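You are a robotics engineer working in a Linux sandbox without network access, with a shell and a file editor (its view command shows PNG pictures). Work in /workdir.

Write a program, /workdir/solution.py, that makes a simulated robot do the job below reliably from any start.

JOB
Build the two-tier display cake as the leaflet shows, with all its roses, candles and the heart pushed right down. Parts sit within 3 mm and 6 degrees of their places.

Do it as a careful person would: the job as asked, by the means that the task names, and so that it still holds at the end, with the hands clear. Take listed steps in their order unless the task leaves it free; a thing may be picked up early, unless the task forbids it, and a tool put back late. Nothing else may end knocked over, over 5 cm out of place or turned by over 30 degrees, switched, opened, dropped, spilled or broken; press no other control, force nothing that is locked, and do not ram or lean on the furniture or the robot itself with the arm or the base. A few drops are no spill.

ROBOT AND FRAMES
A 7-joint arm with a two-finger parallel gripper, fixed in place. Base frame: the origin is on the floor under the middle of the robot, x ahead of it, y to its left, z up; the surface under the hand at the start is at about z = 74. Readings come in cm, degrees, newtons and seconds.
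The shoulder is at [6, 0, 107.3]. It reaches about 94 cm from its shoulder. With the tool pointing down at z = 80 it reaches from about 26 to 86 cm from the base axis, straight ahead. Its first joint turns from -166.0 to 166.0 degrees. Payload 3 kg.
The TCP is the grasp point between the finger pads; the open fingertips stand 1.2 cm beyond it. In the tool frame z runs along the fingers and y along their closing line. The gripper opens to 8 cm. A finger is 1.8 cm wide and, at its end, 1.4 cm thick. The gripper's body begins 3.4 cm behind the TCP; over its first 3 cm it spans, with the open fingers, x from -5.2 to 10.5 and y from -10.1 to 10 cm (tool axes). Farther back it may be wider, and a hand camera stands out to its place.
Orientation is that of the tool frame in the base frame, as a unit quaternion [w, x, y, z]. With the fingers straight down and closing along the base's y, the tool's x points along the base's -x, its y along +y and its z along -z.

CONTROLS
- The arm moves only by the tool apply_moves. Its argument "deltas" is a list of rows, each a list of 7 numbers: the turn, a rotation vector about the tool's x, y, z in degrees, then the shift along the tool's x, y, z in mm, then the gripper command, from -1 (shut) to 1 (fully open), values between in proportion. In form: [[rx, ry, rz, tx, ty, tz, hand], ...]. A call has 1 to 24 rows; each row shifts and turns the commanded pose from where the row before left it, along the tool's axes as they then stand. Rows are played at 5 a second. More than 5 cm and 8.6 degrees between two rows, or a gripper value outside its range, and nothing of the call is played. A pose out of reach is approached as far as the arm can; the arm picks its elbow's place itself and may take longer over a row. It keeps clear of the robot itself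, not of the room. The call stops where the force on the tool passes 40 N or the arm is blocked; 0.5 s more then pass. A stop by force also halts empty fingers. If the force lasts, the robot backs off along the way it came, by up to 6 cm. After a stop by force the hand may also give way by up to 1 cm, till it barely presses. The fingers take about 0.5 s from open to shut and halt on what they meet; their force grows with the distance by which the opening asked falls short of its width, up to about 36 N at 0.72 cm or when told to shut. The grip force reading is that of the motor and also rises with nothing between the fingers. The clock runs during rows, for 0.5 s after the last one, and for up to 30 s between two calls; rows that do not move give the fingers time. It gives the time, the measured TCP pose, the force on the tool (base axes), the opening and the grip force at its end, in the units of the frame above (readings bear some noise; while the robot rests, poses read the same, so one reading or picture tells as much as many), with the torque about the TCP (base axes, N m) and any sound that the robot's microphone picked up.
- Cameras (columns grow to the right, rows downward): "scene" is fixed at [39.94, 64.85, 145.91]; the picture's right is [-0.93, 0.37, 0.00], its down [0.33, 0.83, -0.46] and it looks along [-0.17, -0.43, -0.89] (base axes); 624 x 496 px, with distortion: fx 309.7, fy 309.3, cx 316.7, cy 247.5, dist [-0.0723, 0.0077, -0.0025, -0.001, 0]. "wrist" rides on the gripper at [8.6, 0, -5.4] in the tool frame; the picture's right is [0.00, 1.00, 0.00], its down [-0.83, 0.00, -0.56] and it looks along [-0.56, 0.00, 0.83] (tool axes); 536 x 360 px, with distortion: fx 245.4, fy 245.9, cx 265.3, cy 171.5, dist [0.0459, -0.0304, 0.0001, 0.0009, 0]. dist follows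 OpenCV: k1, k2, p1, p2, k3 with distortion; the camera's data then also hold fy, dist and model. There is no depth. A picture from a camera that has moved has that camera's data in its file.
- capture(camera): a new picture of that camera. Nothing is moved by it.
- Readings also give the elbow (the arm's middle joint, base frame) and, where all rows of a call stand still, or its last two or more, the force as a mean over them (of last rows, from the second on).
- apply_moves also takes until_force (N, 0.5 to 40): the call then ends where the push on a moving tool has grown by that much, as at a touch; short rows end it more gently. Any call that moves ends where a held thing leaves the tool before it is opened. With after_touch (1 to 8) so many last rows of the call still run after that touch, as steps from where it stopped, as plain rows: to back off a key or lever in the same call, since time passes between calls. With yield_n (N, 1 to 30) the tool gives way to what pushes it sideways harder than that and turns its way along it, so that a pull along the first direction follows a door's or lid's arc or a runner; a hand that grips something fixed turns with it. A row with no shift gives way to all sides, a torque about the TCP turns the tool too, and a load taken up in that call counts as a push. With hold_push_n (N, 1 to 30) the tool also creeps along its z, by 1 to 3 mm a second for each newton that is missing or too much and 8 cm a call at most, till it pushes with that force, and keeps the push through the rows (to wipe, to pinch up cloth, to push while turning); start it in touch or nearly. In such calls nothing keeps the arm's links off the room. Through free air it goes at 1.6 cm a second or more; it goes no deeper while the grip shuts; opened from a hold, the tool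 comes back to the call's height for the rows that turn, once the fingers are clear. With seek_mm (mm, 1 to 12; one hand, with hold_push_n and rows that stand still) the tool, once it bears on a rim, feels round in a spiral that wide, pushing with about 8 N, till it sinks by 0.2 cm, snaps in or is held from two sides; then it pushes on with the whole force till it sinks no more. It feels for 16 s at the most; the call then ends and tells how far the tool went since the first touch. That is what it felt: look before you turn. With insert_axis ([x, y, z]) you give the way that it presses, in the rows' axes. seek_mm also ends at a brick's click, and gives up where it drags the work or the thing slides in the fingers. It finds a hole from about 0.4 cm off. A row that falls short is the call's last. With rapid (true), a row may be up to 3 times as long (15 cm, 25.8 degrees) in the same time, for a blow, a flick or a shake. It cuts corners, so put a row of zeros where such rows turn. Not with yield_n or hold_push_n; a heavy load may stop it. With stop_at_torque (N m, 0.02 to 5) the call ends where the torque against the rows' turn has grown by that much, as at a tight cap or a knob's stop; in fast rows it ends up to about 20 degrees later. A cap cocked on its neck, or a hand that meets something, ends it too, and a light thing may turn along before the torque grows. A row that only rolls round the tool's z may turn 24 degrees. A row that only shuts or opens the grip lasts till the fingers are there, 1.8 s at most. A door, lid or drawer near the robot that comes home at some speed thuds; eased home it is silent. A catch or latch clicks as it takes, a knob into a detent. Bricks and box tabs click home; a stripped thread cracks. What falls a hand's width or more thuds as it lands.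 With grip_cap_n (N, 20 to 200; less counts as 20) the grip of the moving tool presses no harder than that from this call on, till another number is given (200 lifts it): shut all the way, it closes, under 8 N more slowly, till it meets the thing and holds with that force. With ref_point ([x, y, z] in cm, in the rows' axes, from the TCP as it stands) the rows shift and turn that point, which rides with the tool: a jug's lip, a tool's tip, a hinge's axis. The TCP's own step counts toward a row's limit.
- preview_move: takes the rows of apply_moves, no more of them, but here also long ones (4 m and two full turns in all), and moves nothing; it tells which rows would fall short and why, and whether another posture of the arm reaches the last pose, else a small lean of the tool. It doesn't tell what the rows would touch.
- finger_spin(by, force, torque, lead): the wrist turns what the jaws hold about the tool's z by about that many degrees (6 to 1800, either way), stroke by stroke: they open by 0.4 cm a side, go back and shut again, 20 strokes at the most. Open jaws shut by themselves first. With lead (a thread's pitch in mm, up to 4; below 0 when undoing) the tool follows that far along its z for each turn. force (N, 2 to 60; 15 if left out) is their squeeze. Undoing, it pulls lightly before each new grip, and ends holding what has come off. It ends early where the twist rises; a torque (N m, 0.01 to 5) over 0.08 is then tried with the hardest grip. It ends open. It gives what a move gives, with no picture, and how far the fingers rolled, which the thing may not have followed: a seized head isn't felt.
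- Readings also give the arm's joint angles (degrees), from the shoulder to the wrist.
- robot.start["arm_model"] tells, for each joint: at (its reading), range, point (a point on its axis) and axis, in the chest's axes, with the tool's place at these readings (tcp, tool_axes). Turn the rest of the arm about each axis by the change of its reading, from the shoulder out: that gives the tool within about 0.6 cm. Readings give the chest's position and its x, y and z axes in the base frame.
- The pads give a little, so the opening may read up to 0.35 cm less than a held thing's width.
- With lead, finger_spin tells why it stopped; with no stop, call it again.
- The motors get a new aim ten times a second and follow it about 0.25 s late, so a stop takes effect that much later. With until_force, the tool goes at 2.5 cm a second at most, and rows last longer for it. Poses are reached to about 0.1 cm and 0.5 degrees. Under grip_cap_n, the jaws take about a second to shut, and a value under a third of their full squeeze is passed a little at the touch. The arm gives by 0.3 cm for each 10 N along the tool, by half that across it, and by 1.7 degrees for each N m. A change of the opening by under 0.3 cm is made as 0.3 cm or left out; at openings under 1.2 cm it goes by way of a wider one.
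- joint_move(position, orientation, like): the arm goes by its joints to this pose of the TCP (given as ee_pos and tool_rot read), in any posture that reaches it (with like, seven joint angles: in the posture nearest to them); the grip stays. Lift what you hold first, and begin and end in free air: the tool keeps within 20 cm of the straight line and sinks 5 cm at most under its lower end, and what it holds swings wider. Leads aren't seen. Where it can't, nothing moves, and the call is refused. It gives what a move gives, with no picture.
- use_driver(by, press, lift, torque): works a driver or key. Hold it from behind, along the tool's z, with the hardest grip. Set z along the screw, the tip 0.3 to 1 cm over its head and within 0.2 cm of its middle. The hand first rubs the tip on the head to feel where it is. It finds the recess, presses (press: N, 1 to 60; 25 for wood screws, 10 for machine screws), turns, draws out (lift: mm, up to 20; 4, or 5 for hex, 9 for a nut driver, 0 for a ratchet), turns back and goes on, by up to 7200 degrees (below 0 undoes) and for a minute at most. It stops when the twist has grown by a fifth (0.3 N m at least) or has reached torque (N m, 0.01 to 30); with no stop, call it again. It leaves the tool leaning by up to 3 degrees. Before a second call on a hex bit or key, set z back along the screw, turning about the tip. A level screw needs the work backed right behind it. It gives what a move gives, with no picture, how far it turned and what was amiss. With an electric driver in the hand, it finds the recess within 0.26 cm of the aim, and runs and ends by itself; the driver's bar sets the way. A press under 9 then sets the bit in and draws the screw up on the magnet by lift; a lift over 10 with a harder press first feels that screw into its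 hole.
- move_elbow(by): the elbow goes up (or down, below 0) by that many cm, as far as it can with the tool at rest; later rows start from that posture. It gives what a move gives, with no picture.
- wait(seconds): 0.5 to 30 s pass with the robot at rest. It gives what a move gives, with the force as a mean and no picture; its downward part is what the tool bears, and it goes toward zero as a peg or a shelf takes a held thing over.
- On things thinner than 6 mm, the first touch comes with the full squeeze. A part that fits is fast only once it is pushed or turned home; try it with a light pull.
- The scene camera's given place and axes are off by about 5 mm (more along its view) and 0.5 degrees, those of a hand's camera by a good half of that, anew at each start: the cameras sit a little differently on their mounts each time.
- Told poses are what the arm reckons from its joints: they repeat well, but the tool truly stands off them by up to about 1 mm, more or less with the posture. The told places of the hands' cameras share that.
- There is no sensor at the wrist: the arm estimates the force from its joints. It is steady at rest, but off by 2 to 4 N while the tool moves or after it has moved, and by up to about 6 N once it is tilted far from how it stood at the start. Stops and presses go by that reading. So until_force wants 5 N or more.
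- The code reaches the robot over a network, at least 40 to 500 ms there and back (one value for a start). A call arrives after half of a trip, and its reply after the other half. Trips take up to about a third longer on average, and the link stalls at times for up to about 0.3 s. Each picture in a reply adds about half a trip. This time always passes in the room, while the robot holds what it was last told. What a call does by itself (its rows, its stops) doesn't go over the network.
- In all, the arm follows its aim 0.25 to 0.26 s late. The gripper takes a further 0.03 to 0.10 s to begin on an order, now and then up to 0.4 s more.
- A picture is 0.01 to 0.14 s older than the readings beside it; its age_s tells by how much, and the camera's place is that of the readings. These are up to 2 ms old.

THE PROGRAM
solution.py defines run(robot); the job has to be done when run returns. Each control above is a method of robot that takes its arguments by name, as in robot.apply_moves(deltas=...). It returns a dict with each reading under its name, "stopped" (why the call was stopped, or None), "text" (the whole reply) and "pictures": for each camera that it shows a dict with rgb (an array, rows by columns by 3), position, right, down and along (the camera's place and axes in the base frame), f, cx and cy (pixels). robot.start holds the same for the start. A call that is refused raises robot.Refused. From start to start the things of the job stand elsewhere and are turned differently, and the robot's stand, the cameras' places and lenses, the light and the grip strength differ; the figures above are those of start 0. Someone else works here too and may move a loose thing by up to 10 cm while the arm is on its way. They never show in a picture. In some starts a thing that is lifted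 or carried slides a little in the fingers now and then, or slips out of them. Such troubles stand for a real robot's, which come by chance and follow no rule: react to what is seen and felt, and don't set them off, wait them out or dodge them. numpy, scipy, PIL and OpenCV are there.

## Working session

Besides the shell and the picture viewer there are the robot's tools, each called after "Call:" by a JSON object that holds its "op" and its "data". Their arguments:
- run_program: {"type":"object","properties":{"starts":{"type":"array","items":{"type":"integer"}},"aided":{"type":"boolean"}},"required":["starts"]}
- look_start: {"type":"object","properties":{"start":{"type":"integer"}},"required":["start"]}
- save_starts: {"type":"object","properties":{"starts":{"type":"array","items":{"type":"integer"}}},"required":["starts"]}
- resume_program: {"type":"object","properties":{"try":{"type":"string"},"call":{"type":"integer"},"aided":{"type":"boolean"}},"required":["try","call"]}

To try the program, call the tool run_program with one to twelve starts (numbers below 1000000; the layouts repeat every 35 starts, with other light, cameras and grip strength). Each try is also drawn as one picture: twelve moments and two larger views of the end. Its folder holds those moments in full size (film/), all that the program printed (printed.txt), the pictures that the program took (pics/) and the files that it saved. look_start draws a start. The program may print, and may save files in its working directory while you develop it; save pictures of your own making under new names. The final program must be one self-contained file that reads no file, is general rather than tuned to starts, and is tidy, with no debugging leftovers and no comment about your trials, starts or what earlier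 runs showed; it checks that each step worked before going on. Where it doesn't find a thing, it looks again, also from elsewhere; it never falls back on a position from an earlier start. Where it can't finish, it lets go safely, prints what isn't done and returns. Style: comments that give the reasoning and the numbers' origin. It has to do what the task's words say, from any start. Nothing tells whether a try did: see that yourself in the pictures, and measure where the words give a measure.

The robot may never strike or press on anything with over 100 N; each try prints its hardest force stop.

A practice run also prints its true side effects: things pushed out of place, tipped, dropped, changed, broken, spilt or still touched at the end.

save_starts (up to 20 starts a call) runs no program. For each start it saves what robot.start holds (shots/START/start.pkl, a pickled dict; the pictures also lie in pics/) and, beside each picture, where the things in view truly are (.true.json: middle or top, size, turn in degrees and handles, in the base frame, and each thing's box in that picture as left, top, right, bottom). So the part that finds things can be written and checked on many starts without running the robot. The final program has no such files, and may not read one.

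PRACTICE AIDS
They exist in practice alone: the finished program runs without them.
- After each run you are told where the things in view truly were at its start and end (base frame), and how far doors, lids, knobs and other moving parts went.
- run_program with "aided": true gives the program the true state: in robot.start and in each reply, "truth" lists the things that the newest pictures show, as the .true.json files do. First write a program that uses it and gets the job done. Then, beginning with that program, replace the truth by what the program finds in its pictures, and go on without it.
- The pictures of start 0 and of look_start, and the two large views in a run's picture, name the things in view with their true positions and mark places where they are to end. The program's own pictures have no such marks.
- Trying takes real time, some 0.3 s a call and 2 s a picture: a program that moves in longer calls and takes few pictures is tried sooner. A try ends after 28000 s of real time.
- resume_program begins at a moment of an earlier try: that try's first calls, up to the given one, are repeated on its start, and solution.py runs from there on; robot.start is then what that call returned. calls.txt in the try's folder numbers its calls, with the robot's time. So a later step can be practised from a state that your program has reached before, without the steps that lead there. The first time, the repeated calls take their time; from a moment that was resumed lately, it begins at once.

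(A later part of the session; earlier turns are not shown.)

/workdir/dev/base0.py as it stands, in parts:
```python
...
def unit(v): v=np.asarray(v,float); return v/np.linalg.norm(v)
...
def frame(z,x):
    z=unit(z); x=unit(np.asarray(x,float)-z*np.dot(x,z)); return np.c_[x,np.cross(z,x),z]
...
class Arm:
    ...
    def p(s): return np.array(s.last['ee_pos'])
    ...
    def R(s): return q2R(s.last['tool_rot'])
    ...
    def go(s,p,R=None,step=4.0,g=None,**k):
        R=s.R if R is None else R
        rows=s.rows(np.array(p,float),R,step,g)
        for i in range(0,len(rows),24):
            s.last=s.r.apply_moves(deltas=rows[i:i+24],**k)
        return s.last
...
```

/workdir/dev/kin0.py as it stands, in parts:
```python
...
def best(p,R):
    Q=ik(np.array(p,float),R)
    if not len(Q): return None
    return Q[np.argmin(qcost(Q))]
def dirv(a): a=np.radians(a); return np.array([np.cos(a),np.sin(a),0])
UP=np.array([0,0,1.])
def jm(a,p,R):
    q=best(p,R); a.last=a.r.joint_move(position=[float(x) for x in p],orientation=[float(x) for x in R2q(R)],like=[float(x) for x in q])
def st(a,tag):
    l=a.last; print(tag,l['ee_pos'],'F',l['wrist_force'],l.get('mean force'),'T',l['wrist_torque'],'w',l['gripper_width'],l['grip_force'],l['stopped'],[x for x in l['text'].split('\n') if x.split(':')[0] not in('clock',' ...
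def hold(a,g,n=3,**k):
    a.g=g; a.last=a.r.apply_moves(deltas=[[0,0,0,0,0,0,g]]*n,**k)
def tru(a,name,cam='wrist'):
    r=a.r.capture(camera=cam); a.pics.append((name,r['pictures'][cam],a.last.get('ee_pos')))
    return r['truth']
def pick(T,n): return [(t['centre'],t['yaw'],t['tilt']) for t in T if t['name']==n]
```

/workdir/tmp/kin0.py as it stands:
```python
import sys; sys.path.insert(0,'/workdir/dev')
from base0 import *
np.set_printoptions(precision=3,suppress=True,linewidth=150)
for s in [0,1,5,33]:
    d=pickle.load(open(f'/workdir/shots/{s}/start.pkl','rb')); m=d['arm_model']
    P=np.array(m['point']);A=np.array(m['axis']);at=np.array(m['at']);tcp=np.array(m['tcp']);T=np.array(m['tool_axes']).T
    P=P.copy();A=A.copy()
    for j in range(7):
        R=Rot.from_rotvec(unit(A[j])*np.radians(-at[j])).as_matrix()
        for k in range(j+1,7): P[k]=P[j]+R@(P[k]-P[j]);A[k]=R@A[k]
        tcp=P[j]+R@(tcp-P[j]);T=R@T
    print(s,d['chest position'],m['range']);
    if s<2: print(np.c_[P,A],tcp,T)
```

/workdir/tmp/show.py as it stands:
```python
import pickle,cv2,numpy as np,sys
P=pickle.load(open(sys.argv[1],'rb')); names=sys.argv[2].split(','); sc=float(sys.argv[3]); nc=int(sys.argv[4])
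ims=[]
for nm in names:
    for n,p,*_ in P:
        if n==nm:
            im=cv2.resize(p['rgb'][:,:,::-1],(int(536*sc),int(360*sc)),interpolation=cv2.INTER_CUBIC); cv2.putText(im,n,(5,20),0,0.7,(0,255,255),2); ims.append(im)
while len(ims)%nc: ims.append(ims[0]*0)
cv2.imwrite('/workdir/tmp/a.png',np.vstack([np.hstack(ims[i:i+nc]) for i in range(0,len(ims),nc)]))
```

View /workdir/tmp/a.png

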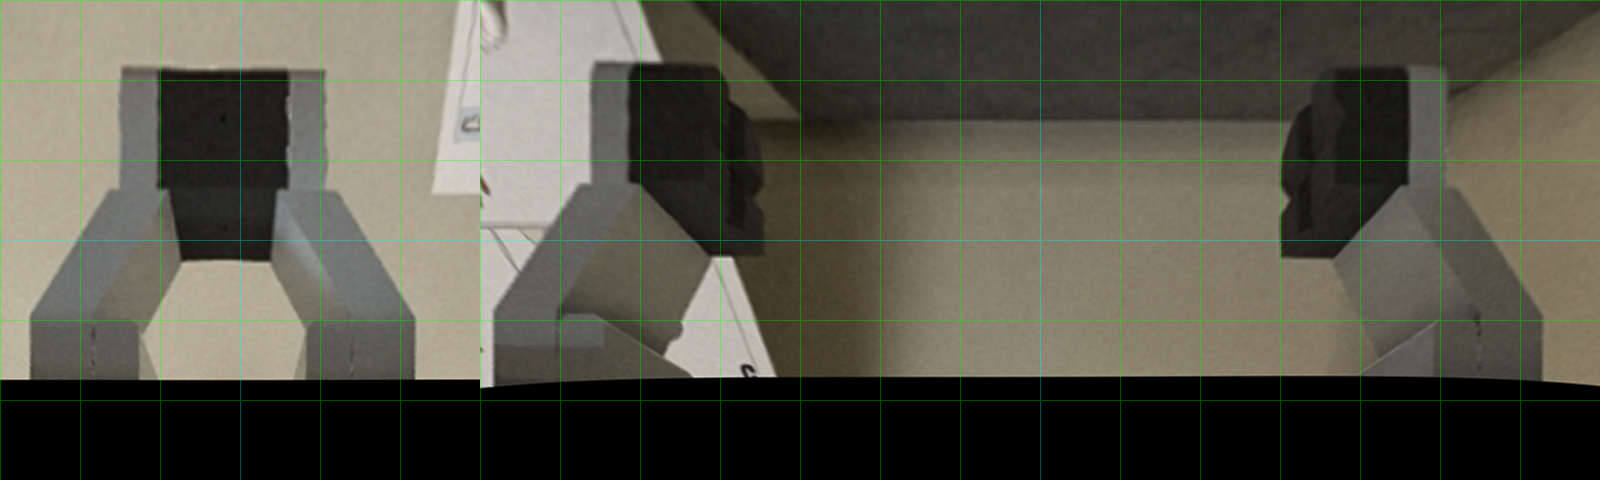

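Call:
{"op": "run_program", "data": {"starts": [1], "aided": true}}

```text
start 1: the program ran to its end; ended at 98 s after 58 calls; force stops 1, the hardest at 40 N; side effects: none; picture: runs/007_start1/film.png
truly, at the start (base frame, cm): cake pillar middle [42.0, -5.8, 75.1], turned -10.0 degrees; sugar rose middle [62.0, -27.4, 76.7], turned -117.0 degrees; cake pillar middle [43.9, 9.5, 75.1], turned -160.0 degrees; sugar rose middle [59.6, -32.0, 76.7], turned -117.0 degrees; cake pillar middle [80.8, -1.5, 75.1], turned 40.0 degrees; sugar rose middle [57.3, -36.7, 76.7], turned -117.0 degrees; cake pillar middle [79.0, -12.3, 75.1], turned -149.0 degrees; sugar rose middle [66.6, -29.7, 76.7], turned -117.0 degrees; separator plate middle [70.5, 27.6, 77.6], turned -57.0 degrees; top tier middle [74.2, 9.0, 76.7], turned -90.0 degrees; heart topper middle [44.8, -30.9, 74.6], turned -135.0 degrees; cake candle middle [64.3, -34.3, 78.9], turned -117.0 degrees; cake candle middle [62.0, -39.0, 78.9], turned -117.0 degrees; cake candle middle [71.3, -32.0, 78.9], turned -117.0 degrees; cake candle middle [68.9, -36.7, 78.9], turned -117.0 degrees; display cake middle [63.6, -8.0, 78.1], turned -90.0 degrees
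truly, at the end (base frame, cm): cake pillar middle [42.0, -5.8, 75.1], turned -10.0 degrees; sugar rose middle [62.0, -27.4, 76.7], turned -117.0 degrees; cake pillar middle [43.9, 9.5, 75.1], turned -160.0 degrees; sugar rose middle [59.6, -32.0, 76.7], turned -117.0 degrees; cake pillar middle [80.8, -1.5, 75.1], turned 40.0 degrees; sugar rose middle [57.3, -36.7, 76.7], turned -117.0 degrees; cake pillar middle [79.0, -12.3, 75.1], turned -149.0 degrees; sugar rose middle [66.6, -29.7, 76.7], turned -117.0 degrees; separator plate middle [70.5, 27.7, 77.6], turned -56.0 degrees; top tier middle [76.8, 7.5, 76.7], turned -91.0 degrees; heart topper middle [44.8, -30.9, 74.6], turned -135.0 degrees; cake candle middle [64.3, -34.3, 78.9], turned -117.0 degrees; cake candle middle [62.0, -39.0, 78.9], turned -117.0 degrees; cake candle middle [71.3, -32.0, 78.9], turned -117.0 degrees; cake candle middle [68.9, -36.7, 78.9], turned -117.0 degrees; pillar block middle [54.6, 16.5, 75.5], turned -90.0 degrees
row 11: the force on the tool changed by as much as was asked; the commanded pose now lies on the row's line, as far along as the tool got ['stops so far: 1, the hardest at 40 N', "stopped in row 11: the force on the tool changed by as much as was asked; the commanded pose now lies on the row's line, as far along as the tool got"]
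in [69.36, 12.02, 79.24] F [-0.2, -0.1, 4.6] None T [-0.2, -0.19, -0.13] w 7.95 0.1 stopped in row 5: the force on the tool changed by as much as was asked; the commanded pose now lies on the row's line, as far along as the tool got ['stops so far: 1, the hardest at 40 N', "stopped in row 5: the force on the tool changed by as much as was asked; the commanded pose now lies on the row's line, as far along as the tool got"]
[([75.3, 8.3, 76.7], -90.0, 0)]
in [69.49, 12.03, 79.25] F [1.2, -0.9, 0.8] None T [0.14, 0.18, -0.1] w 7.95 0.0 stopped in row 3: the force on the tool changed by as much as was asked; the commanded pose now lies on the row's line, as far along as the tool got ['stops so far: 1, the hardest at 40 N', "stopped in row 3: the force on the tool changed by as much as was asked; the commanded pose now lies on the row's line, as far along as the tool got"]
[([75.7, 8.2, 76.7], -90.0, 0)]
in [69.84, 11.81, 79.22] F [-0.4, -2.0, 4.3] None T [0.09, -0.28, -0.2] w 7.95 0.1 stopped in row 4: the force on the tool changed by as much as was asked; the commanded pose now lies on the row's line, as far along as the tool got ['stops so far: 1, the hardest at 40 N', "stopped in row 4: the force on the tool changed by as much as was asked; the commanded pose now lies on the row's line, as far along as the tool got"]
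[([76.2, 7.9, 76.7], -90.0, 0)]
in [70.23, 11.66, 79.18] F [-0.3, 0.6, 2.7] None T [-0.13, -0.16, -0.13] w 7.95 0.1 stopped in row 4: the force on the tool changed by as much as was asked; the commanded pose now lies on the row's line, as far along as the tool got ['stops so far: 1, the hardest at 40 N', "stopped in row 4: the force on the tool changed by as much as was asked; the commanded pose now lies on the row's line, as far along as the tool got"]
[([76.8, 7.5, 76.7], -91.0, 0)]
shut [70.22, 11.65, 79.18] F [0.3, 0.3, 0.9] [0.26, 0.22, 1.0] T [-0.06, -0.07, -0.11] w 0.0 0.1 None ['stops so far: 1, the hardest at 40 N']
[([76.8, 7.5, 76.7], -91.0, 0)]
lift [70.22, 11.62, 83.22] F [-0.2, -1.5, -0.2] None T [0.11, -0.03, -0.14] w 0.0 0.1 None ['stops so far: 1, the hardest at 40 N']
[([76.8, 7.5, 76.7], -91.0, 0)]
```

```bash
cd /workdir; head -10 runs/007_start1/printed.txt | cut -c1-200; python3 tmp/show.py runs/007_start1/pics.pkl in,shut,sc 0.9 3; sed -i 's/l\[.stopped.\],\[x for x in l\[.text.\].split(.\\n.) if x.split/[x[:90] for x in l["text"].split("\\n") if not x.startswith("stops so") and x.split/' dev/kin0.py; grep -n "def st" -A1 dev/kin0.py | cut -c1-300
```

```text
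table 74.06 [-0.3, -0.9, -1.0] True
cake 82.17 [-1.5, -0.4, 0.6] True
tier c 79.45 [-0.4, 0.0, 1.9] True
tier bead 79.45 [0.7, -0.3, 0.4] True
tier bead 79.46 [-2.1, -1.1, 1.4] True
plate c 77.34 [-0.4, -1.5, 1.5] True
plate ring 78.12 [-0.7, 0.0, 1.6] True
[-0.617297   62.29928362  6.77566853 62.62202071 16.4114071  88.79535848
 31.        ]
down [68.78, 12.46, 79.33] F [-0.4, -1.0, 1.8] None T [0.12, -0.1, 0.08] w 7.95 0.1 stopped in row 11: the force on the tool changed by as much as was asked; the commanded pose now lies on the row's l
38:def st(a,tag):
39-    l=a.last; print(tag,l['ee_pos'],'F',l['wrist_force'],l.get('mean force'),'T',l['wrist_torque'],'w',l['gripper_width'],l['grip_force'],[x[:90] for x in l["text"].split("\n") if not x.startswith("stops so") and x.split(':')[0] not in('clock','ee_pos','tool_rot','wrist_force','mean force','wrist
```

View /workdir/tmp/a.png

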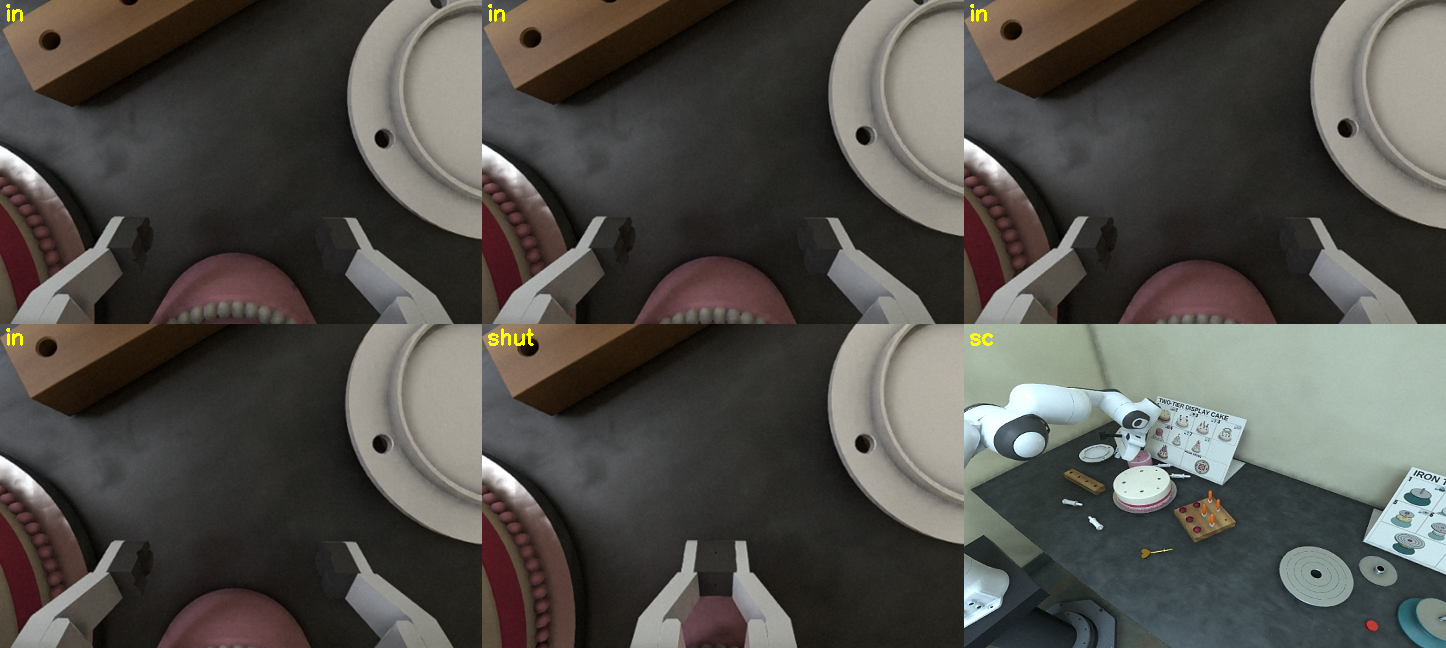

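```bash
cd /workdir; cat dev/base0.py dev/kin0.py > solution.py; cat >> solution.py <<'E'
def run(robot):
    a=Arm(robot)
    D=frame([0,0,-1],[-1,0,0])
    a.go(a.p,D,g=-1)
    c=np.array([44,-50,0.]); u=dirv(45)
    for sg in (1,-1):
      for th in (25,35,45,55,65,75):
        t=np.radians(th); z=u*np.sin(t)-UP*np.cos(t); R=frame(z,sg*u)
        if th==25: a.go(a.p*[1,1,0]+UP*100); jm(a,c+UP*98,R)
        h=max(1.6,(5.2 if sg>0 else 10.5)*np.sin(t)-3.4*np.cos(t))+0.8
        a.go(c+UP*(76+h),R);a.go(c+UP*(74+h),R,step=1); hold(a,a.g,2)
        for k in range(3):
            a.go(a.p-UP*2.3,R,step=0.1,until_force=6)
            if a.last['stopped']: break
        print('low side','box' if sg>0 else 'cam',th,round(a.p[2]-74.06,2),a.last['wrist_force'],a.last['wrist_torque'])
        a.go(a.p+UP*3,R)
    a.go(a.p*[1,1,0]+UP*100)
    for th in (15,25,35,45):
        t=np.radians(th); z=u*np.sin(t)-UP*np.cos(t); R=frame(z,np.cross(UP,u))
        if th==15: jm(a,c+UP*98,R)
        h=max(1.6,10.1*np.sin(t)-3.4*np.cos(t))+0.8
        a.go(c+UP*(76+h),R);a.go(c+UP*(74+h),R,step=1); hold(a,a.g,2)
        for k in range(3):
            a.go(a.p-UP*2.3,R,step=0.1,until_force=6)
            if a.last['stopped']: break
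        print('low side y',th,round(a.p[2]-74.06,2),a.last['wrist_force'],a.last['wrist_torque'])
        a.go(a.p+UP*3,R)
    a.go(a.p*[1,1,0]+UP*100); jm(a,[63.6,-8,95],D)
    a.go([63.6,-8,84.5],D);a.go([63.6,-8,82.5],D,step=0.1,until_force=10); hold(a,-1,3); st(a,'press')
    for i in range(4):
        a.last=robot.apply_moves(deltas=[[0,0,0,0,1,0,-1]]*6,hold_push_n=12); st(a,'drag')
    a.go(a.p+UP*12,D)
    jm(a,[40,-40,120],frame([0,0,-1],[0.7,0.5,0])); tru(a,'sc','scene')
    jm(a,[40,-40,120],frame([0,0,-1],[0.5,-0.7,0])); tru(a,'sc','scene')
    pickle.dump(a.pics,open('pics.pkl','wb'))
E
```

```text
(no output)
```

Call:
{"op": "run_program", "data": {"starts": [1], "aided": true}}

```text
start 1: the program ran to its end; ended at 216 s after 104 calls; force stops 0; side effects: none; picture: runs/008_start1/film.png
truly, at the start (base frame, cm): cake pillar middle [42.0, -5.8, 75.1], turned -10.0 degrees; sugar rose middle [62.0, -27.4, 76.7], turned -117.0 degrees; cake pillar middle [43.9, 9.5, 75.1], turned -160.0 degrees; sugar rose middle [59.6, -32.0, 76.7], turned -117.0 degrees; cake pillar middle [80.8, -1.5, 75.1], turned 40.0 degrees; sugar rose middle [57.3, -36.7, 76.7], turned -117.0 degrees; cake pillar middle [79.0, -12.3, 75.1], turned -149.0 degrees; sugar rose middle [66.6, -29.7, 76.7], turned -117.0 degrees; separator plate middle [70.5, 27.6, 77.6], turned -57.0 degrees; top tier middle [74.2, 9.0, 76.7], turned -90.0 degrees; heart topper middle [44.8, -30.9, 74.6], turned -135.0 degrees; cake candle middle [64.3, -34.3, 78.9], turned -117.0 degrees; cake candle middle [62.0, -39.0, 78.9], turned -117.0 degrees; cake candle middle [71.3, -32.0, 78.9], turned -117.0 degrees; cake candle middle [68.9, -36.7, 78.9], turned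 -117.0 degrees; display cake middle [63.6, -8.0, 78.1], turned -90.0 degrees
truly, at the end (base frame, cm): cake pillar middle [42.0, -5.8, 75.1], turned -10.0 degrees; sugar rose middle [62.0, -27.4, 76.7], turned -117.0 degrees; cake pillar middle [43.9, 9.5, 75.1], turned -160.0 degrees; sugar rose middle [59.6, -32.0, 76.7], turned -117.0 degrees; cake pillar middle [80.8, -1.5, 75.1], turned 40.0 degrees; sugar rose middle [57.3, -36.7, 76.7], turned -117.0 degrees; cake pillar middle [79.0, -12.3, 75.1], turned -149.0 degrees; sugar rose middle [66.6, -29.7, 76.7], turned -117.0 degrees; separator plate middle [70.5, 27.6, 77.6], turned -57.0 degrees; top tier middle [74.2, 9.0, 76.7], turned -90.0 degrees; heart topper middle [44.8, -30.9, 74.6], turned -135.0 degrees; cake candle middle [64.3, -34.3, 78.9], turned -117.0 degrees; cake candle middle [62.0, -39.0, 78.9], turned -117.0 degrees; cake candle middle [71.3, -32.0, 78.9], turned -117.0 degrees; cake candle middle [68.9, -36.7, 78.9], turned -117.0 degrees
low side box 25 1.38 [-0.6, -1.3, -0.6] [0.09, 0.0, 0.2]
low side box 35 1.4 [-1.5, 0.4, 1.3] [0.04, 0.04, 0.07]
low side box 45 1.38 [-2.0, -0.1, 0.2] [0.01, -0.03, 0.06]
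low side box 55 1.55 [0.4, -0.1, -0.5] [-0.04, 0.01, 0.11]
low side box 65 2.69 [-1.4, -0.4, 0.6] [-0.15, 0.03, -0.02]
low side box 75 3.77 [-1.8, -0.7, 1.6] [-0.19, 0.02, -0.07]
low side cam 25 1.37 [-1.1, 1.6, 0.1] [-0.12, -0.06, 0.03]
low side cam 35 1.4 [0.0, 0.9, 0.0] [-0.11, 0.04, 0.08]
low side cam 45 3.1 [0.8, 0.1, 0.0] [-0.06, 0.09, 0.08]
low side cam 55 4.82 [-0.5, -1.1, -0.5] [0.0, 0.04, 0.07]
low side cam 65 6.78 [-0.7, 1.1, 0.2] [-0.13, 0.17, -0.06]
low side cam 75 8.58 [-1.4, 1.0, 0.6] [-0.08, 0.04, -0.19]
low side y 15 1.41 [-1.0, 0.1, 0.9] [-0.05, 0.04, 0.09]
low side y 25 1.55 [-1.2, 0.6, 1.5] [-0.14, 0.04, 0.02]
low side y 35 2.35 [-0.3, 0.8, 0.2] [-0.06, 0.1, 0.05]
low side y 45 3.96 [0.9, 0.6, -1.2] [0.01, 0.08, 0.1]
press [63.6, -8.0, 83.36] F [-0.2, -0.6, 1.1] [-0.17, -0.59, 1.17] T [0.16, 0.04, 0.19] w 0.0 23.9 []
drag [63.62, -7.97, 83.36] F [-3.7, -10.0, 11.3] None T [0.12, 0.19, 0.28] w 0.0 23.9 []
drag [63.7, -7.29, 83.36] F [-2.5, -10.0, 9.8] None T [0.11, -0.08, 0.19] w 0.0 23.6 []
drag [63.73, -6.81, 83.35] F [-4.5, -11.4, 11.0] None T [0.0, -0.04, 0.18] w 0.0 23.8 []
drag [63.85, -5.89, 83.35] F [-0.6, -4.0, 11.6] None T [0.0, 0.09, 0.01] w 0.0 23.4 []
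```

```bash
cd /workdir; cat dev/base0.py dev/kin0.py > solution.py; cat >> solution.py <<'E'
def run(robot):
    a=Arm(robot)
    c=np.array([74.2,9,0]); 
    for ang,ws in ((100,(7.7,7.7,7.4,7.0)),(110,(7.2,7.2)),(120,(7.6,7.6))):
        u=dirv(ang);R=frame([0,0,-1],u)
        jm(a,c+u*5.5+UP*92,R)
        a.go(c+u*5.5+UP*82,R,g=1);a.go(c+u*5.5+UP*78.2,R,step=1); st(a,'down')
        a.go(c+u*3.6+UP*78.2,R,step=0.3); st(a,'in')
        print(pick(tru(a,'in'),'top tier'))
        for w in ws:
            hold(a,w/4-1,1); st(a,'w%.1f'%w)
            print(pick(tru(a,'shut'),'top tier'))
        a.go(a.p+UP*3,R,step=1); st(a,'lift')
        print(pick(tru(a,'lift'),'top tier'))
        a.go(a.p-UP*3,R,step=1); hold(a,1); 
        a.go(a.p+u*2,R)
        c=np.array(pick(tru(a,'end'),'top tier')[0][0]);print(c);c[2]=0
        a.go(a.p+UP*12,R)
    pickle.dump(a.pics,open('pics.pkl','wb'))
E
cat > tmp/last.sh <<'E'
d=$(ls -d /workdir/runs/*/ | tail -1); echo $d; cat $d/printed.txt | cut -c1-${1:-220}
E
```

```text
(no output)
```

Call:
{"op": "run_program", "data": {"starts": [1], "aided": true}}

```text
start 1: the program ran to its end; ended at 66 s after 52 calls; force stops 0; side effects: none; picture: runs/009_start1/film.png
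truly, at the start (base frame, cm): cake pillar middle [42.0, -5.8, 75.1], turned -10.0 degrees; sugar rose middle [62.0, -27.4, 76.7], turned -117.0 degrees; cake pillar middle [43.9, 9.5, 75.1], turned -160.0 degrees; sugar rose middle [59.6, -32.0, 76.7], turned -117.0 degrees; cake pillar middle [80.8, -1.5, 75.1], turned 40.0 degrees; sugar rose middle [57.3, -36.7, 76.7], turned -117.0 degrees; cake pillar middle [79.0, -12.3, 75.1], turned -149.0 degrees; sugar rose middle [66.6, -29.7, 76.7], turned -117.0 degrees; separator plate middle [70.5, 27.6, 77.6], turned -57.0 degrees; top tier middle [74.2, 9.0, 76.7], turned -90.0 degrees; heart topper middle [44.8, -30.9, 74.6], turned -135.0 degrees; cake candle middle [64.3, -34.3, 78.9], turned -117.0 degrees; cake candle middle [62.0, -39.0, 78.9], turned -117.0 degrees; cake candle middle [71.3, -32.0, 78.9], turned -117.0 degrees; cake candle middle [68.9, -36.7, 78.9], turned -117.0 degrees; display cake middle [63.6, -8.0, 78.1], turned -90.0 degrees
truly, at the end (base frame, cm): cake pillar middle [42.0, -5.8, 75.1], turned -10.0 degrees; sugar rose middle [62.0, -27.4, 76.7], turned -117.0 degrees; cake pillar middle [43.9, 9.5, 75.1], turned -160.0 degrees; sugar rose middle [59.6, -32.0, 76.7], turned -117.0 degrees; cake pillar middle [80.8, -1.5, 75.1], turned 40.0 degrees; sugar rose middle [57.3, -36.7, 76.7], turned -117.0 degrees; cake pillar middle [79.0, -12.3, 75.1], turned -149.0 degrees; sugar rose middle [66.6, -29.7, 76.7], turned -117.0 degrees; separator plate middle [70.5, 27.6, 77.6], turned -57.0 degrees; top tier middle [75.1, 7.1, 76.7], turned -90.0 degrees; heart topper middle [44.8, -30.9, 74.6], turned -135.0 degrees; cake candle middle [64.3, -34.3, 78.9], turned -117.0 degrees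; cake candle middle [62.0, -39.0, 78.9], turned -117.0 degrees; cake candle middle [71.3, -32.0, 78.9], turned -117.0 degrees; cake candle middle [68.9, -36.7, 78.9], turned -117.0 degrees; pillar block middle [54.6, 16.5, 75.5], turned -90.0 degrees
down [73.26, 14.34, 78.24] F [0.1, -0.8, -0.3] None T [0.11, 0.15, -0.02] w 8.01 0.1 []
in [73.57, 12.58, 78.21] F [0.3, 0.7, 0.3] None T [-0.07, 0.17, 0.03] w 8.01 0.0 []
[([74.3, 8.9, 76.7], -90.0, 0)]
w7.7 [73.55, 12.61, 78.2] F [-0.9, -0.4, 0.5] [-0.33, -0.08, 0.33] T [-0.01, 0.03, 0.09] w 7.7 0.1 []
[([74.3, 8.7, 76.7], -90.0, 0)]
w7.7 [73.55, 12.61, 78.2] F [-0.7, -0.5, 0.3] [-0.78, -0.45, 0.37] T [0.0, 0.03, 0.09] w 7.7 0.1 []
[([74.3, 8.7, 76.7], -90.0, 0)]
w7.4 [73.56, 12.61, 78.2] F [-0.7, -0.4, 0.5] [-0.73, -0.37, 0.4] T [0.0, 0.03, 0.09] w 7.39 0.1 []
[([74.4, 8.7, 76.7], -91.0, 0)]
w7.0 [73.55, 12.6, 78.2] F [-0.7, -0.5, 0.4] [-0.74, -0.46, 0.4] T [0.0, 0.04, 0.09] w 7.0 0.1 []
[([74.4, 8.4, 76.7], -91.0, 0)]
lift [73.57, 12.58, 81.17] F [-1.0, 0.0, -0.1] None T [0.06, -0.1, -0.18] w 7.0 0.2 []
[([74.4, 8.4, 76.7], -91.0, 0)]
[74.4  8.3 76.7]
down [72.47, 13.43, 78.22] F [0.3, -0.5, 1.6] None T [0.11, 0.11, 0.12] w 8.01 0.0 []
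in [73.19, 11.66, 78.16] F [0.6, -0.6, 0.8] None T [0.0, 0.23, 0.09] w 8.01 0.0 []
[([74.5, 8.2, 76.7], -90.0, 0)]
w7.2 [73.2, 11.68, 78.16] F [0.7, -0.6, 1.0] [0.59, -0.56, 0.79] T [0.01, 0.23, 0.08] w 7.2 0.1 []
[([74.7, 7.5, 76.7], -85.0, 0)]
w7.2 [73.2, 11.68, 78.16] F [0.7, -0.6, 0.7] [0.62, -0.56, 0.83] T [0.0, 0.23, 0.08] w 7.2 0.0 []
[([74.7, 7.5, 76.7], -85.0, 0)]
lift [73.19, 11.69, 81.14] F [0.4, -0.4, -1.4] None T [0.06, 0.02, -0.15] w 7.2 0.1 []
[([74.7, 7.5, 76.7], -85.0, 0)]
[74.7  7.5 76.7]
down [71.89, 12.27, 78.1] F [-0.2, -0.9, 0.5] None T [0.15, -0.1, 0.09] w 8.01 0.0 []
in [72.93, 10.59, 78.17] F [-0.3, -0.7, 0.9] None T [-0.07, 0.11, -0.04] w 8.01 0.0 []
[([74.8, 7.4, 76.7], -86.0, 0)]
w7.6 [72.91, 10.58, 78.15] F [-0.3, -0.7, 0.8] [-0.34, -0.67, 0.88] T [-0.07, 0.11, -0.05] w 7.59 0.0 []
[([75.1, 7.1, 76.7], -90.0, 0)]
w7.6 [72.92, 10.58, 78.15] F [-0.3, -0.6, 0.7] [-0.36, -0.72, 0.84] T [-0.08, 0.1, -0.05] w 7.59 0.0 []
[([75.1, 7.1, 76.7], -90.0, 0)]
lift [72.88, 10.59, 81.16] F [-0.9, -1.0, -1.2] None T [0.25, -0.11, -0.11] w 7.59 0.1 []
[([75.1, 7.1, 76.7], -90.0, 0)]
[75.1  7.1 76.7]
```

```bash
cd /workdir; cat dev/base0.py dev/kin0.py > solution.py; cat >> solution.py <<'E'
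def run(robot):
    a=Arm(robot)
    c=np.array([74.2,9,79.5]); 
    for ph,th,cap in ((25,35,20),(18,35,20),(32,35,20),(25,45,20)):
        b=dirv(120)
        y=b*np.cos(np.radians(ph))-UP*np.sin(np.radians(ph)); z0=unit(-UP+y*y[2]); x0=np.cross(y,z0)
        z=z0*np.cos(np.radians(th))+x0*np.sin(np.radians(th)); R=np.c_[np.cross(y,z),y,z]
        w=5/np.cos(np.radians(ph))+0.4
        k=np.array([-0.85,-w/2,1.15]); p=c-R@k
        print(ph,th,R.T@-UP,best(p,R).round(0))
        jm(a,p+UP*12,R)
        a.go(p+UP*2,R,g=w/4-1);a.go(p+UP*0.5,R,step=1);hold(a,a.g,2); a.go(p-UP*0.6,R,step=0.1,until_force=5); st(a,'down'); print('corner',(a.p+a.R@k-c).round(2))
        print(pick(tru(a,'in'),'top tier'))
        hold(a,-1,1,grip_cap_n=cap); st(a,'shut')
        print(pick(tru(a,'shut'),'top tier'))
        a.go(a.p+UP*1,R,step=1); st(a,'lift')
        print(pick(tru(a,'lift'),'top tier'))
        a.last=robot.wait(seconds=10); st(a,'wait')
        print(pick(tru(a,'lift'),'top tier'))
        a.go(a.p-UP*0.8,R,step=1); hold(a,w/4-1); 
        a.go(a.p+UP*12,R)
        c=np.array(pick(tru(a,'end','scene'),'top tier')[0][0]);print(c);c[2]=79.5
    pickle.dump(a.pics,open('pics.pkl','wb'))
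E
sed -i 's/^    pickle.dump(a.pics/    pickle.dump(a.pics/' solution.py
```

```text
(no output)
```

Call:
{"op": "run_program", "data": {"starts": [1], "aided": true}}

```text
start 1: the program crashed; ended at 98 s after 48 calls; force stops 0; side effects: none; picture: runs/010_start1/film.png
truly, at the start (base frame, cm): cake pillar middle [42.0, -5.8, 75.1], turned -10.0 degrees; sugar rose middle [62.0, -27.4, 76.7], turned -117.0 degrees; cake pillar middle [43.9, 9.5, 75.1], turned -160.0 degrees; sugar rose middle [59.6, -32.0, 76.7], turned -117.0 degrees; cake pillar middle [80.8, -1.5, 75.1], turned 40.0 degrees; sugar rose middle [57.3, -36.7, 76.7], turned -117.0 degrees; cake pillar middle [79.0, -12.3, 75.1], turned -149.0 degrees; sugar rose middle [66.6, -29.7, 76.7], turned -117.0 degrees; separator plate middle [70.5, 27.6, 77.6], turned -57.0 degrees; top tier middle [74.2, 9.0, 76.7], turned -90.0 degrees; heart topper middle [44.8, -30.9, 74.6], turned -135.0 degrees; cake candle middle [64.3, -34.3, 78.9], turned -117.0 degrees; cake candle middle [62.0, -39.0, 78.9], turned -117.0 degrees; cake candle middle [71.3, -32.0, 78.9], turned -117.0 degrees; cake candle middle [68.9, -36.7, 78.9], turned -117.0 degrees; display cake middle [63.6, -8.0, 78.1], turned -90.0 degrees
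truly, at the end (base frame, cm): cake pillar middle [42.0, -5.8, 75.1], turned -10.0 degrees; sugar rose middle [62.0, -27.4, 76.7], turned -117.0 degrees; cake pillar middle [43.9, 9.5, 75.1], turned -160.0 degrees; sugar rose middle [59.6, -32.0, 76.7], turned -117.0 degrees; cake pillar middle [78.3, -4.4, 75.1], turned -138.0 degrees; sugar rose middle [57.3, -36.7, 76.7], turned -117.0 degrees; cake pillar middle [79.0, -12.3, 75.1], turned -149.0 degrees; sugar rose middle [66.6, -29.7, 76.7], turned -117.0 degrees; separator plate middle [70.7, 27.9, 77.6], turned -59.0 degrees; top tier middle [78.3, 3.3, 76.7], turned -83.0 degrees; heart topper middle [44.8, -30.9, 74.6], turned -135.0 degrees; cake candle middle [64.3, -34.3, 78.9], turned -117.0 degrees; cake candle middle [62.0, -39.0, 78.9], turned -117.0 degrees; cake candle middle [71.3, -32.0, 78.9], turned -117.0 degrees; cake candle middle [68.9, -36.7, 78.9], turned -117.0 degrees; display cake middle [63.6, -8.0, 78.1], turned -90.0 degrees
T [0.26, 0.13, -0.19] w 4.9 17.5 []
[([74.3, 9.1, 76.7], -89.0, 0)]
lift [72.55, 11.81, 80.32] F [-0.6, -1.0, -2.2] None T [-0.04, -0.11, -0.11] w 2.55 0.1 ['stopped in row 1: the held thing left the tool; the commanded pose is now the measured one']
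[([75.1, 7.7, 76.7], -88.0, 0)]
wait [72.67, 11.88, 80.8] F [0.0, -1.3, 8.6] [0.39, -1.1, 8.67] T [0.08, 0.02, -0.16] w 0.0 1.0 []
[([75.4, 7.2, 76.8], -87.0, 0)]
[75.5  7.2 76.7]
18 35 [-0.54550361  0.30901699  0.77905989] [ 16.  71.  -1.  45. -22.  96.  -5.]
down [73.95, 9.88, 79.82] F [-0.5, -1.9, 0.6] None T [0.15, -0.09, 0.0] w 5.63 0.0 ['stopped in row 10: the force on the tool changed by as much as was asked; the commanded po']
corner [ 0.06 -0.01 -0.15]
[([75.6, 7.2, 76.7], -87.0, 0)]
shut [73.93, 9.9, 79.93] F [-0.3, -1.8, 3.4] [-0.35, -1.98, 2.32] T [0.06, -0.19, -0.03] w 4.73 18.4 []
[([75.5, 7.3, 76.7], -87.0, 0)]
lift [73.95, 9.87, 80.79] F [-0.9, -0.8, 0.3] None T [0.11, -0.08, -0.16] w 3.56 0.1 ['stopped in row 1: the held thing left the tool; the commanded pose is now the measured one']
[([76.1, 6.3, 76.7], -86.0, 0)]
wait [73.95, 9.9, 80.91] F [-0.4, -1.0, 2.6] [-0.06, -0.94, 2.56] T [0.15, -0.13, -0.12] w 0.0 9.9 []
[([76.6, 5.4, 76.7], -85.0, 0)]
[76.7  5.4 76.7]
32 35 [-0.4864204   0.52991926  0.69468033] [ 17.  73.  -1.  45. -33.  94.   4.]
down [75.01, 8.37, 78.78] F [-2.0, -1.4, 1.4] None T [0.12, -0.29, 0.07] w 6.3 0.5 ['stopped in row 12: the force on the tool changed by as much as was asked; the commanded po']
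corner [ 0.06  0.02 -0.26]
[([76.7, 5.4, 76.7], -85.0, 0)]
shut [75.02, 8.34, 79.01] F [-3.4, -2.2, 6.2] [-2.4, -2.09, 3.99] T [0.2, -0.13, -0.07] w 5.49 18.5 []
[([76.7, 5.5, 76.7], -86.0, 0)]
lift [75.08, 8.45, 80.3] F [-0.3, -1.9, 3.3] None T [0.08, -0.15, -0.02] w 1.46 1.2 ['stopped in row 1: the held thing left the tool; the commanded pose is now the measured one']
[([77.9, 3.8, 76.7], -84.0, 0)]
wait [75.22, 8.48, 80.56] F [-2.4, -1.1, 11.0] [-2.83, -0.86, 11.21] T [0.08, -0.29, 0.05] w 0.0 25.0 []
[([78.1, 3.5, 76.7], -83.0, 0)]
[78.3  3.3 76.7]
Traceback (most recent call last):
  File "solution.py", line 109, in run
    print(ph,th,R.T@-UP,best(p,R).round(0))
                        ^^^^^^^^^^^^^^^
AttributeError: 'NoneType' object has no attribute 'round'
```

```bash
cd /workdir; bash tmp/last.sh 170 | head -24
```

```text
/workdir/runs/010_start1/
25 35 [-0.51983679  0.42261826  0.74240388] [ 22.  67.  -7.  53. -21.  92.   1.]
down [72.67, 11.85, 79.39] F [-0.6, -2.5, 0.3] None T [0.26, -0.03, 0.03] w 5.91 0.1 ['stopped in row 12: the force on the tool changed by as much as was asked; the comma
corner [ 0.16  0.03 -0.18]
[([74.3, 9.0, 76.7], -90.0, 0)]
shut [72.63, 11.86, 79.66] F [0.5, -1.4, 5.4] [-0.12, -2.37, 4.29] T [0.26, 0.13, -0.19] w 4.9 17.5 []
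[([74.3, 9.1, 76.7], -89.0, 0)]
lift [72.55, 11.81, 80.32] F [-0.6, -1.0, -2.2] None T [-0.04, -0.11, -0.11] w 2.55 0.1 ['stopped in row 1: the held thing left the tool; the commanded pose is now the me
[([75.1, 7.7, 76.7], -88.0, 0)]
wait [72.67, 11.88, 80.8] F [0.0, -1.3, 8.6] [0.39, -1.1, 8.67] T [0.08, 0.02, -0.16] w 0.0 1.0 []
[([75.4, 7.2, 76.8], -87.0, 0)]
[75.5  7.2 76.7]
18 35 [-0.54550361  0.30901699  0.77905989] [ 16.  71.  -1.  45. -22.  96.  -5.]
down [73.95, 9.88, 79.82] F [-0.5, -1.9, 0.6] None T [0.15, -0.09, 0.0] w 5.63 0.0 ['stopped in row 10: the force on the tool changed by as much as was asked; the command
corner [ 0.06 -0.01 -0.15]
[([75.6, 7.2, 76.7], -87.0, 0)]
shut [73.93, 9.9, 79.93] F [-0.3, -1.8, 3.4] [-0.35, -1.98, 2.32] T [0.06, -0.19, -0.03] w 4.73 18.4 []
[([75.5, 7.3, 76.7], -87.0, 0)]
lift [73.95, 9.87, 80.79] F [-0.9, -0.8, 0.3] None T [0.11, -0.08, -0.16] w 3.56 0.1 ['stopped in row 1: the held thing left the tool; the commanded pose is now the measu
[([76.1, 6.3, 76.7], -86.0, 0)]
wait [73.95, 9.9, 80.91] F [-0.4, -1.0, 2.6] [-0.06, -0.94, 2.56] T [0.15, -0.13, -0.12] w 0.0 9.9 []
[([76.6, 5.4, 76.7], -85.0, 0)]
[76.7  5.4 76.7]
32 35 [-0.4864204   0.52991926  0.69468033] [ 17.  73.  -1.  45. -33.  94.   4.]
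```

```bash
cd /workdir; cat dev/base0.py dev/kin0.py > solution.py; cat >> solution.py <<'E'
def run(robot):
    a=Arm(robot)
    c=np.array([74.2,9,79.5]); D=frame([0,0,-1],[-1,0,0]); d=unit([63.6-74.2,-17,0])
    jm(a,c+UP*12,D); hold(a,-1)
    p=c-d*1.7
    a.go(p+UP*2.2,D);a.go(p+UP*0.5,D,step=0.1,until_force=8); hold(a,-1,3); st(a,'press')
    v=D.T@d
    for i in range(7):
        a.last=robot.apply_moves(deltas=[[0,0,0,v[0]*1.2,v[1]*1.2,0,-1]]*8,hold_push_n=20); f=np.array(a.last['wrist_force']); print('drag',a.p,f,round(f@d/f[2],2),pick(tru(a,'x','scene'),'top tier'),pick(tru(a,'x','scene'),'display cake'))
    a.last=robot.wait(seconds=3); st(a,'wait')
    a.last=robot.wait(seconds=10); st(a,'wait')
    a.go(a.p+UP*12,D)
    # rose: grip, pull out
    r=np.array([57.3,-36.7,0]); R=frame([0,0,-1],dirv(-117-90))
    a.go(r+UP*95,R,g=-0.05); a.go(r+UP*78.5,R,step=2); st(a,'at rose'); hold(a,-1,2,grip_cap_n=200); st(a,'shut')
    for i in range(4): a.go(a.p+UP*0.3,R,step=0.1); st(a,'pull')
    a.go(a.p+UP*15,R); print(pick(tru(a,'rose'),'sugar rose'))
    h=np.array([63.6-7.7,-8,0]); a.go(h+UP*93,R); a.go(h+UP*87,R); print(pick(tru(a,'rose'),'sugar rose'))
    for i in range(14):
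        a.go(a.p-UP*0.3,R,step=0.1,until_force=15); st(a,'ins')
        if a.last['stopped']: break
    print(pick(tru(a,'rose'),'sugar rose'))
    hold(a,0); a.go(a.p+UP*8,R);print(pick(tru(a,'rose'),'sugar rose'))
    pickle.dump(a.pics,open('pics.pkl','wb'))
E
```

```text
(no output)
```

Call:
{"op": "run_program", "data": {"starts": [1], "aided": true}}

```text
start 1: the program ran to its end; ended at 103 s after 59 calls; force stops 0; side effects: none; picture: runs/011_start1/film.png
truly, at the start (base frame, cm): cake pillar middle [42.0, -5.8, 75.1], turned -10.0 degrees; sugar rose middle [62.0, -27.4, 76.7], turned -117.0 degrees; cake pillar middle [43.9, 9.5, 75.1], turned -160.0 degrees; sugar rose middle [59.6, -32.0, 76.7], turned -117.0 degrees; cake pillar middle [80.8, -1.5, 75.1], turned 40.0 degrees; sugar rose middle [57.3, -36.7, 76.7], turned -117.0 degrees; cake pillar middle [79.0, -12.3, 75.1], turned -149.0 degrees; sugar rose middle [66.6, -29.7, 76.7], turned -117.0 degrees; separator plate middle [70.5, 27.6, 77.6], turned -57.0 degrees; top tier middle [74.2, 9.0, 76.7], turned -90.0 degrees; heart topper middle [44.8, -30.9, 74.6], turned -135.0 degrees; cake candle middle [64.3, -34.3, 78.9], turned -117.0 degrees; cake candle middle [62.0, -39.0, 78.9], turned -117.0 degrees; cake candle middle [71.3, -32.0, 78.9], turned -117.0 degrees; cake candle middle [68.9, -36.7, 78.9], turned -117.0 degrees; display cake middle [63.6, -8.0, 78.1], turned -90.0 degrees
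truly, at the end (base frame, cm): cake pillar middle [42.0, -5.8, 75.1], turned -10.0 degrees; sugar rose middle [62.0, -27.3, 76.7], turned -117.0 degrees; cake pillar middle [43.9, 9.5, 75.1], turned -160.0 degrees; sugar rose middle [59.6, -31.9, 76.7], turned -117.0 degrees; cake pillar middle [80.8, -1.5, 75.1], turned 40.0 degrees; sugar rose middle [55.0, -7.2, 83.1], turned -120.0 degrees; cake pillar middle [79.0, -12.3, 75.1], turned -149.0 degrees; sugar rose middle [66.6, -29.6, 76.7], turned -117.0 degrees; separator plate middle [70.5, 27.6, 77.6], turned -57.0 degrees; top tier middle [71.5, 3.9, 76.7], turned -89.0 degrees; heart topper middle [44.8, -30.9, 74.6], turned -135.0 degrees; cake candle middle [64.3, -34.3, 78.9], turned -117.0 degrees; cake candle middle [61.9, -38.9, 78.9], turned -117.0 degrees; cake candle middle [71.3, -32.0, 78.9], turned -117.0 degrees; cake candle middle [68.9, -36.6, 78.9], turned -117.0 degrees; display cake middle [62.2, -10.0, 78.1], turned -89.0 degrees
 80.66] F [5.0, 8.3, 20.9] [4.99, 8.31, 20.9] T [0.0, 0.4, -0.08] w 0.0 24.2 []
wait [72.31, 5.33, 80.66] F [4.9, 8.2, 20.9] [4.91, 8.25, 20.92] T [0.0, 0.39, -0.07] w 0.0 24.0 []
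at rose [57.27, -36.83, 78.68] F [0.5, -0.3, 5.2] None T [-0.08, -0.08, 0.01] w 3.81 0.1 []
shut [57.27, -36.82, 78.68] F [0.5, -0.8, 5.1] [0.52, -0.56, 5.19] T [-0.03, -0.12, 0.0] w 2.44 32.8 []
pull [57.22, -36.79, 78.73] F [1.5, -1.2, 1.4] None T [-0.09, -0.01, -0.08] w 2.44 31.9 []
pull [57.29, -36.72, 79.01] F [0.3, -1.0, -0.3] None T [0.01, 0.09, -0.16] w 2.44 31.9 []
pull [57.27, -36.75, 79.38] F [0.6, -0.2, -1.2] None T [0.08, 0.21, -0.2] w 2.44 32.2 []
pull [57.26, -36.74, 79.62] F [0.2, 0.6, -0.8] None T [0.04, 0.13, -0.11] w 2.44 31.5 []
[([62.0, -27.3, 76.7], -117.0, 0), ([59.6, -31.9, 76.7], -117.0, 0), ([57.3, -36.6, 92.8], -116.0, 4), ([66.6, -29.6, 76.7], -117.0, 0)]
[([62.0, -27.3, 76.7], -117.0, 0), ([59.6, -31.9, 76.7], -117.0, 0), ([55.8, -7.9, 85.1], -116.0, 3), ([66.6, -29.6, 76.7], -117.0, 0)]
ins [55.88, -8.02, 86.66] F [0.4, 0.7, 0.4] None T [-0.03, -0.06, 0.12] w 2.44 32.0 []
ins [55.9, -8.0, 86.32] F [0.4, 0.1, 0.6] None T [-0.01, 0.06, 0.2] w 2.44 32.1 []
ins [55.91, -8.02, 86.22] F [-0.6, 0.1, 4.0] None T [0.03, 0.09, 0.14] w 2.44 32.3 []
ins [55.99, -8.04, 86.2] F [-1.1, 0.6, 9.9] None T [-0.05, 0.15, 0.11] w 2.41 31.9 []
ins [56.03, -8.05, 86.19] F [-0.5, 0.2, 16.5] None T [-0.04, 0.16, 0.14] w 2.44 32.1 []
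ins [56.21, -8.02, 86.15] F [1.8, 0.3, 21.0] None T [-0.06, 0.04, 0.01] w 2.44 33.0 []
ins [56.31, -8.08, 86.07] F [1.9, -0.3, 25.8] None T [-0.08, 0.14, 0.0] w 2.44 32.5 []
ins [56.35, -8.08, 85.88] F [3.9, -0.8, 27.0] None T [-0.04, 0.13, -0.04] w 2.41 32.2 []
ins [56.47, -8.14, 85.75] F [3.4, -1.5, 29.2] None T [-0.07, 0.08, -0.06] w 2.41 32.8 []
ins [56.53, -8.18, 85.66] F [4.8, -2.5, 32.4] None T [-0.05, 0.03, 0.0] w 2.41 32.0 []
ins [56.7, -8.26, 85.51] F [9.1, -3.8, 34.5] None T [-0.04, 0.15, -0.01] w 2.41 32.0 []
ins [55.92, -8.03, 83.58] F [1.9, -0.3, 6.0] None T [-0.08, 0.15, 0.0] w 2.41 31.9 []
ins [55.94, -8.03, 83.56] F [-0.3, 1.0, 13.6] None T [-0.09, 0.18, 0.09] w 2.41 32.0 []
ins [56.04, -8.06, 83.53] F [0.4, 0.0, 18.7] None T [-0.06, 0.18, 0.04] w 2.41 32.5 []
[([62.0, -27.3, 76.7], -117.0, 0), ([59.6, -31.9, 76.7], -117.0, 0), ([55.0, -7.4, 83.1], -120.0, 69), ([66.6, -29.6, 76.7], -117.0, 0)]
[([62.0, -27.3, 76.7], -117.0, 0), ([59.6, -31.9, 76.7], -117.0, 0), ([55.0, -7.2, 83.1], -120.0, 67), ([66.6, -29.6, 76.7], -117.0, 0)]
```

```bash
cd /workdir; bash tmp/last.sh 170 | head -20
```

```text
/workdir/runs/011_start1/
press [75.15, 10.41, 80.67] F [0.1, -0.5, 0.0] [-0.1, -0.4, 0.08] T [0.1, 0.03, 0.02] w 0.0 23.8 []
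drag [75.12  9.74 80.68] [ 3.4  1.8 20.3] -0.16 [([74.2, 8.3, 76.7], -90.0, 0)] [([63.6, -8.0, 78.1], -90.0, 0)]
drag [74.61  9.05 80.65] [ 3.4  4.2 20.6] -0.26 [([73.7, 7.6, 76.7], -90.0, 0)] [([63.6, -8.0, 78.1], -90.0, 0)]
drag [74.11  8.36 80.65] [ 3.4  3.7 19.6] -0.25 [([73.2, 6.9, 76.7], -90.0, 0)] [([63.6, -8.0, 78.1], -90.0, 0)]
drag [73.64  7.47 80.66] [ 3.5  3.6 20.1] -0.24 [([72.8, 6.0, 76.7], -90.0, 0)] [([63.6, -8.0, 78.1], -90.0, 0)]
drag [73.27  6.98 80.67] [ 5.6  9.  19.3] -0.55 [([72.4, 5.5, 76.7], -90.0, 0)] [([63.3, -8.4, 78.1], -90.0, 0)]
drag [72.83  6.23 80.67] [ 6.7  9.5 21.4] -0.54 [([72.0, 4.8, 76.7], -90.0, 0)] [([62.8, -9.2, 78.1], -90.0, 0)]
drag [72.32  5.33 80.66] [ 5.   8.3 20.9] -0.46 [([71.5, 3.9, 76.7], -89.0, 0)] [([62.2, -10.0, 78.1], -89.0, 0)]
wait [72.31, 5.33, 80.66] F [5.0, 8.3, 20.9] [4.99, 8.31, 20.9] T [0.0, 0.4, -0.08] w 0.0 24.2 []
wait [72.31, 5.33, 80.66] F [4.9, 8.2, 20.9] [4.91, 8.25, 20.92] T [0.0, 0.39, -0.07] w 0.0 24.0 []
at rose [57.27, -36.83, 78.68] F [0.5, -0.3, 5.2] None T [-0.08, -0.08, 0.01] w 3.81 0.1 []
shut [57.27, -36.82, 78.68] F [0.5, -0.8, 5.1] [0.52, -0.56, 5.19] T [-0.03, -0.12, 0.0] w 2.44 32.8 []
pull [57.22, -36.79, 78.73] F [1.5, -1.2, 1.4] None T [-0.09, -0.01, -0.08] w 2.44 31.9 []
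pull [57.29, -36.72, 79.01] F [0.3, -1.0, -0.3] None T [0.01, 0.09, -0.16] w 2.44 31.9 []
pull [57.27, -36.75, 79.38] F [0.6, -0.2, -1.2] None T [0.08, 0.21, -0.2] w 2.44 32.2 []
pull [57.26, -36.74, 79.62] F [0.2, 0.6, -0.8] None T [0.04, 0.13, -0.11] w 2.44 31.5 []
[([62.0, -27.3, 76.7], -117.0, 0), ([59.6, -31.9, 76.7], -117.0, 0), ([57.3, -36.6, 92.8], -116.0, 4), ([66.6, -29.6, 76.7], -117.0, 0)]
[([62.0, -27.3, 76.7], -117.0, 0), ([59.6, -31.9, 76.7], -117.0, 0), ([55.8, -7.9, 85.1], -116.0, 3), ([66.6, -29.6, 76.7], -117.0, 0)]
ins [55.88, -8.02, 86.66] F [0.4, 0.7, 0.4] None T [-0.03, -0.06, 0.12] w 2.44 32.0 []
```

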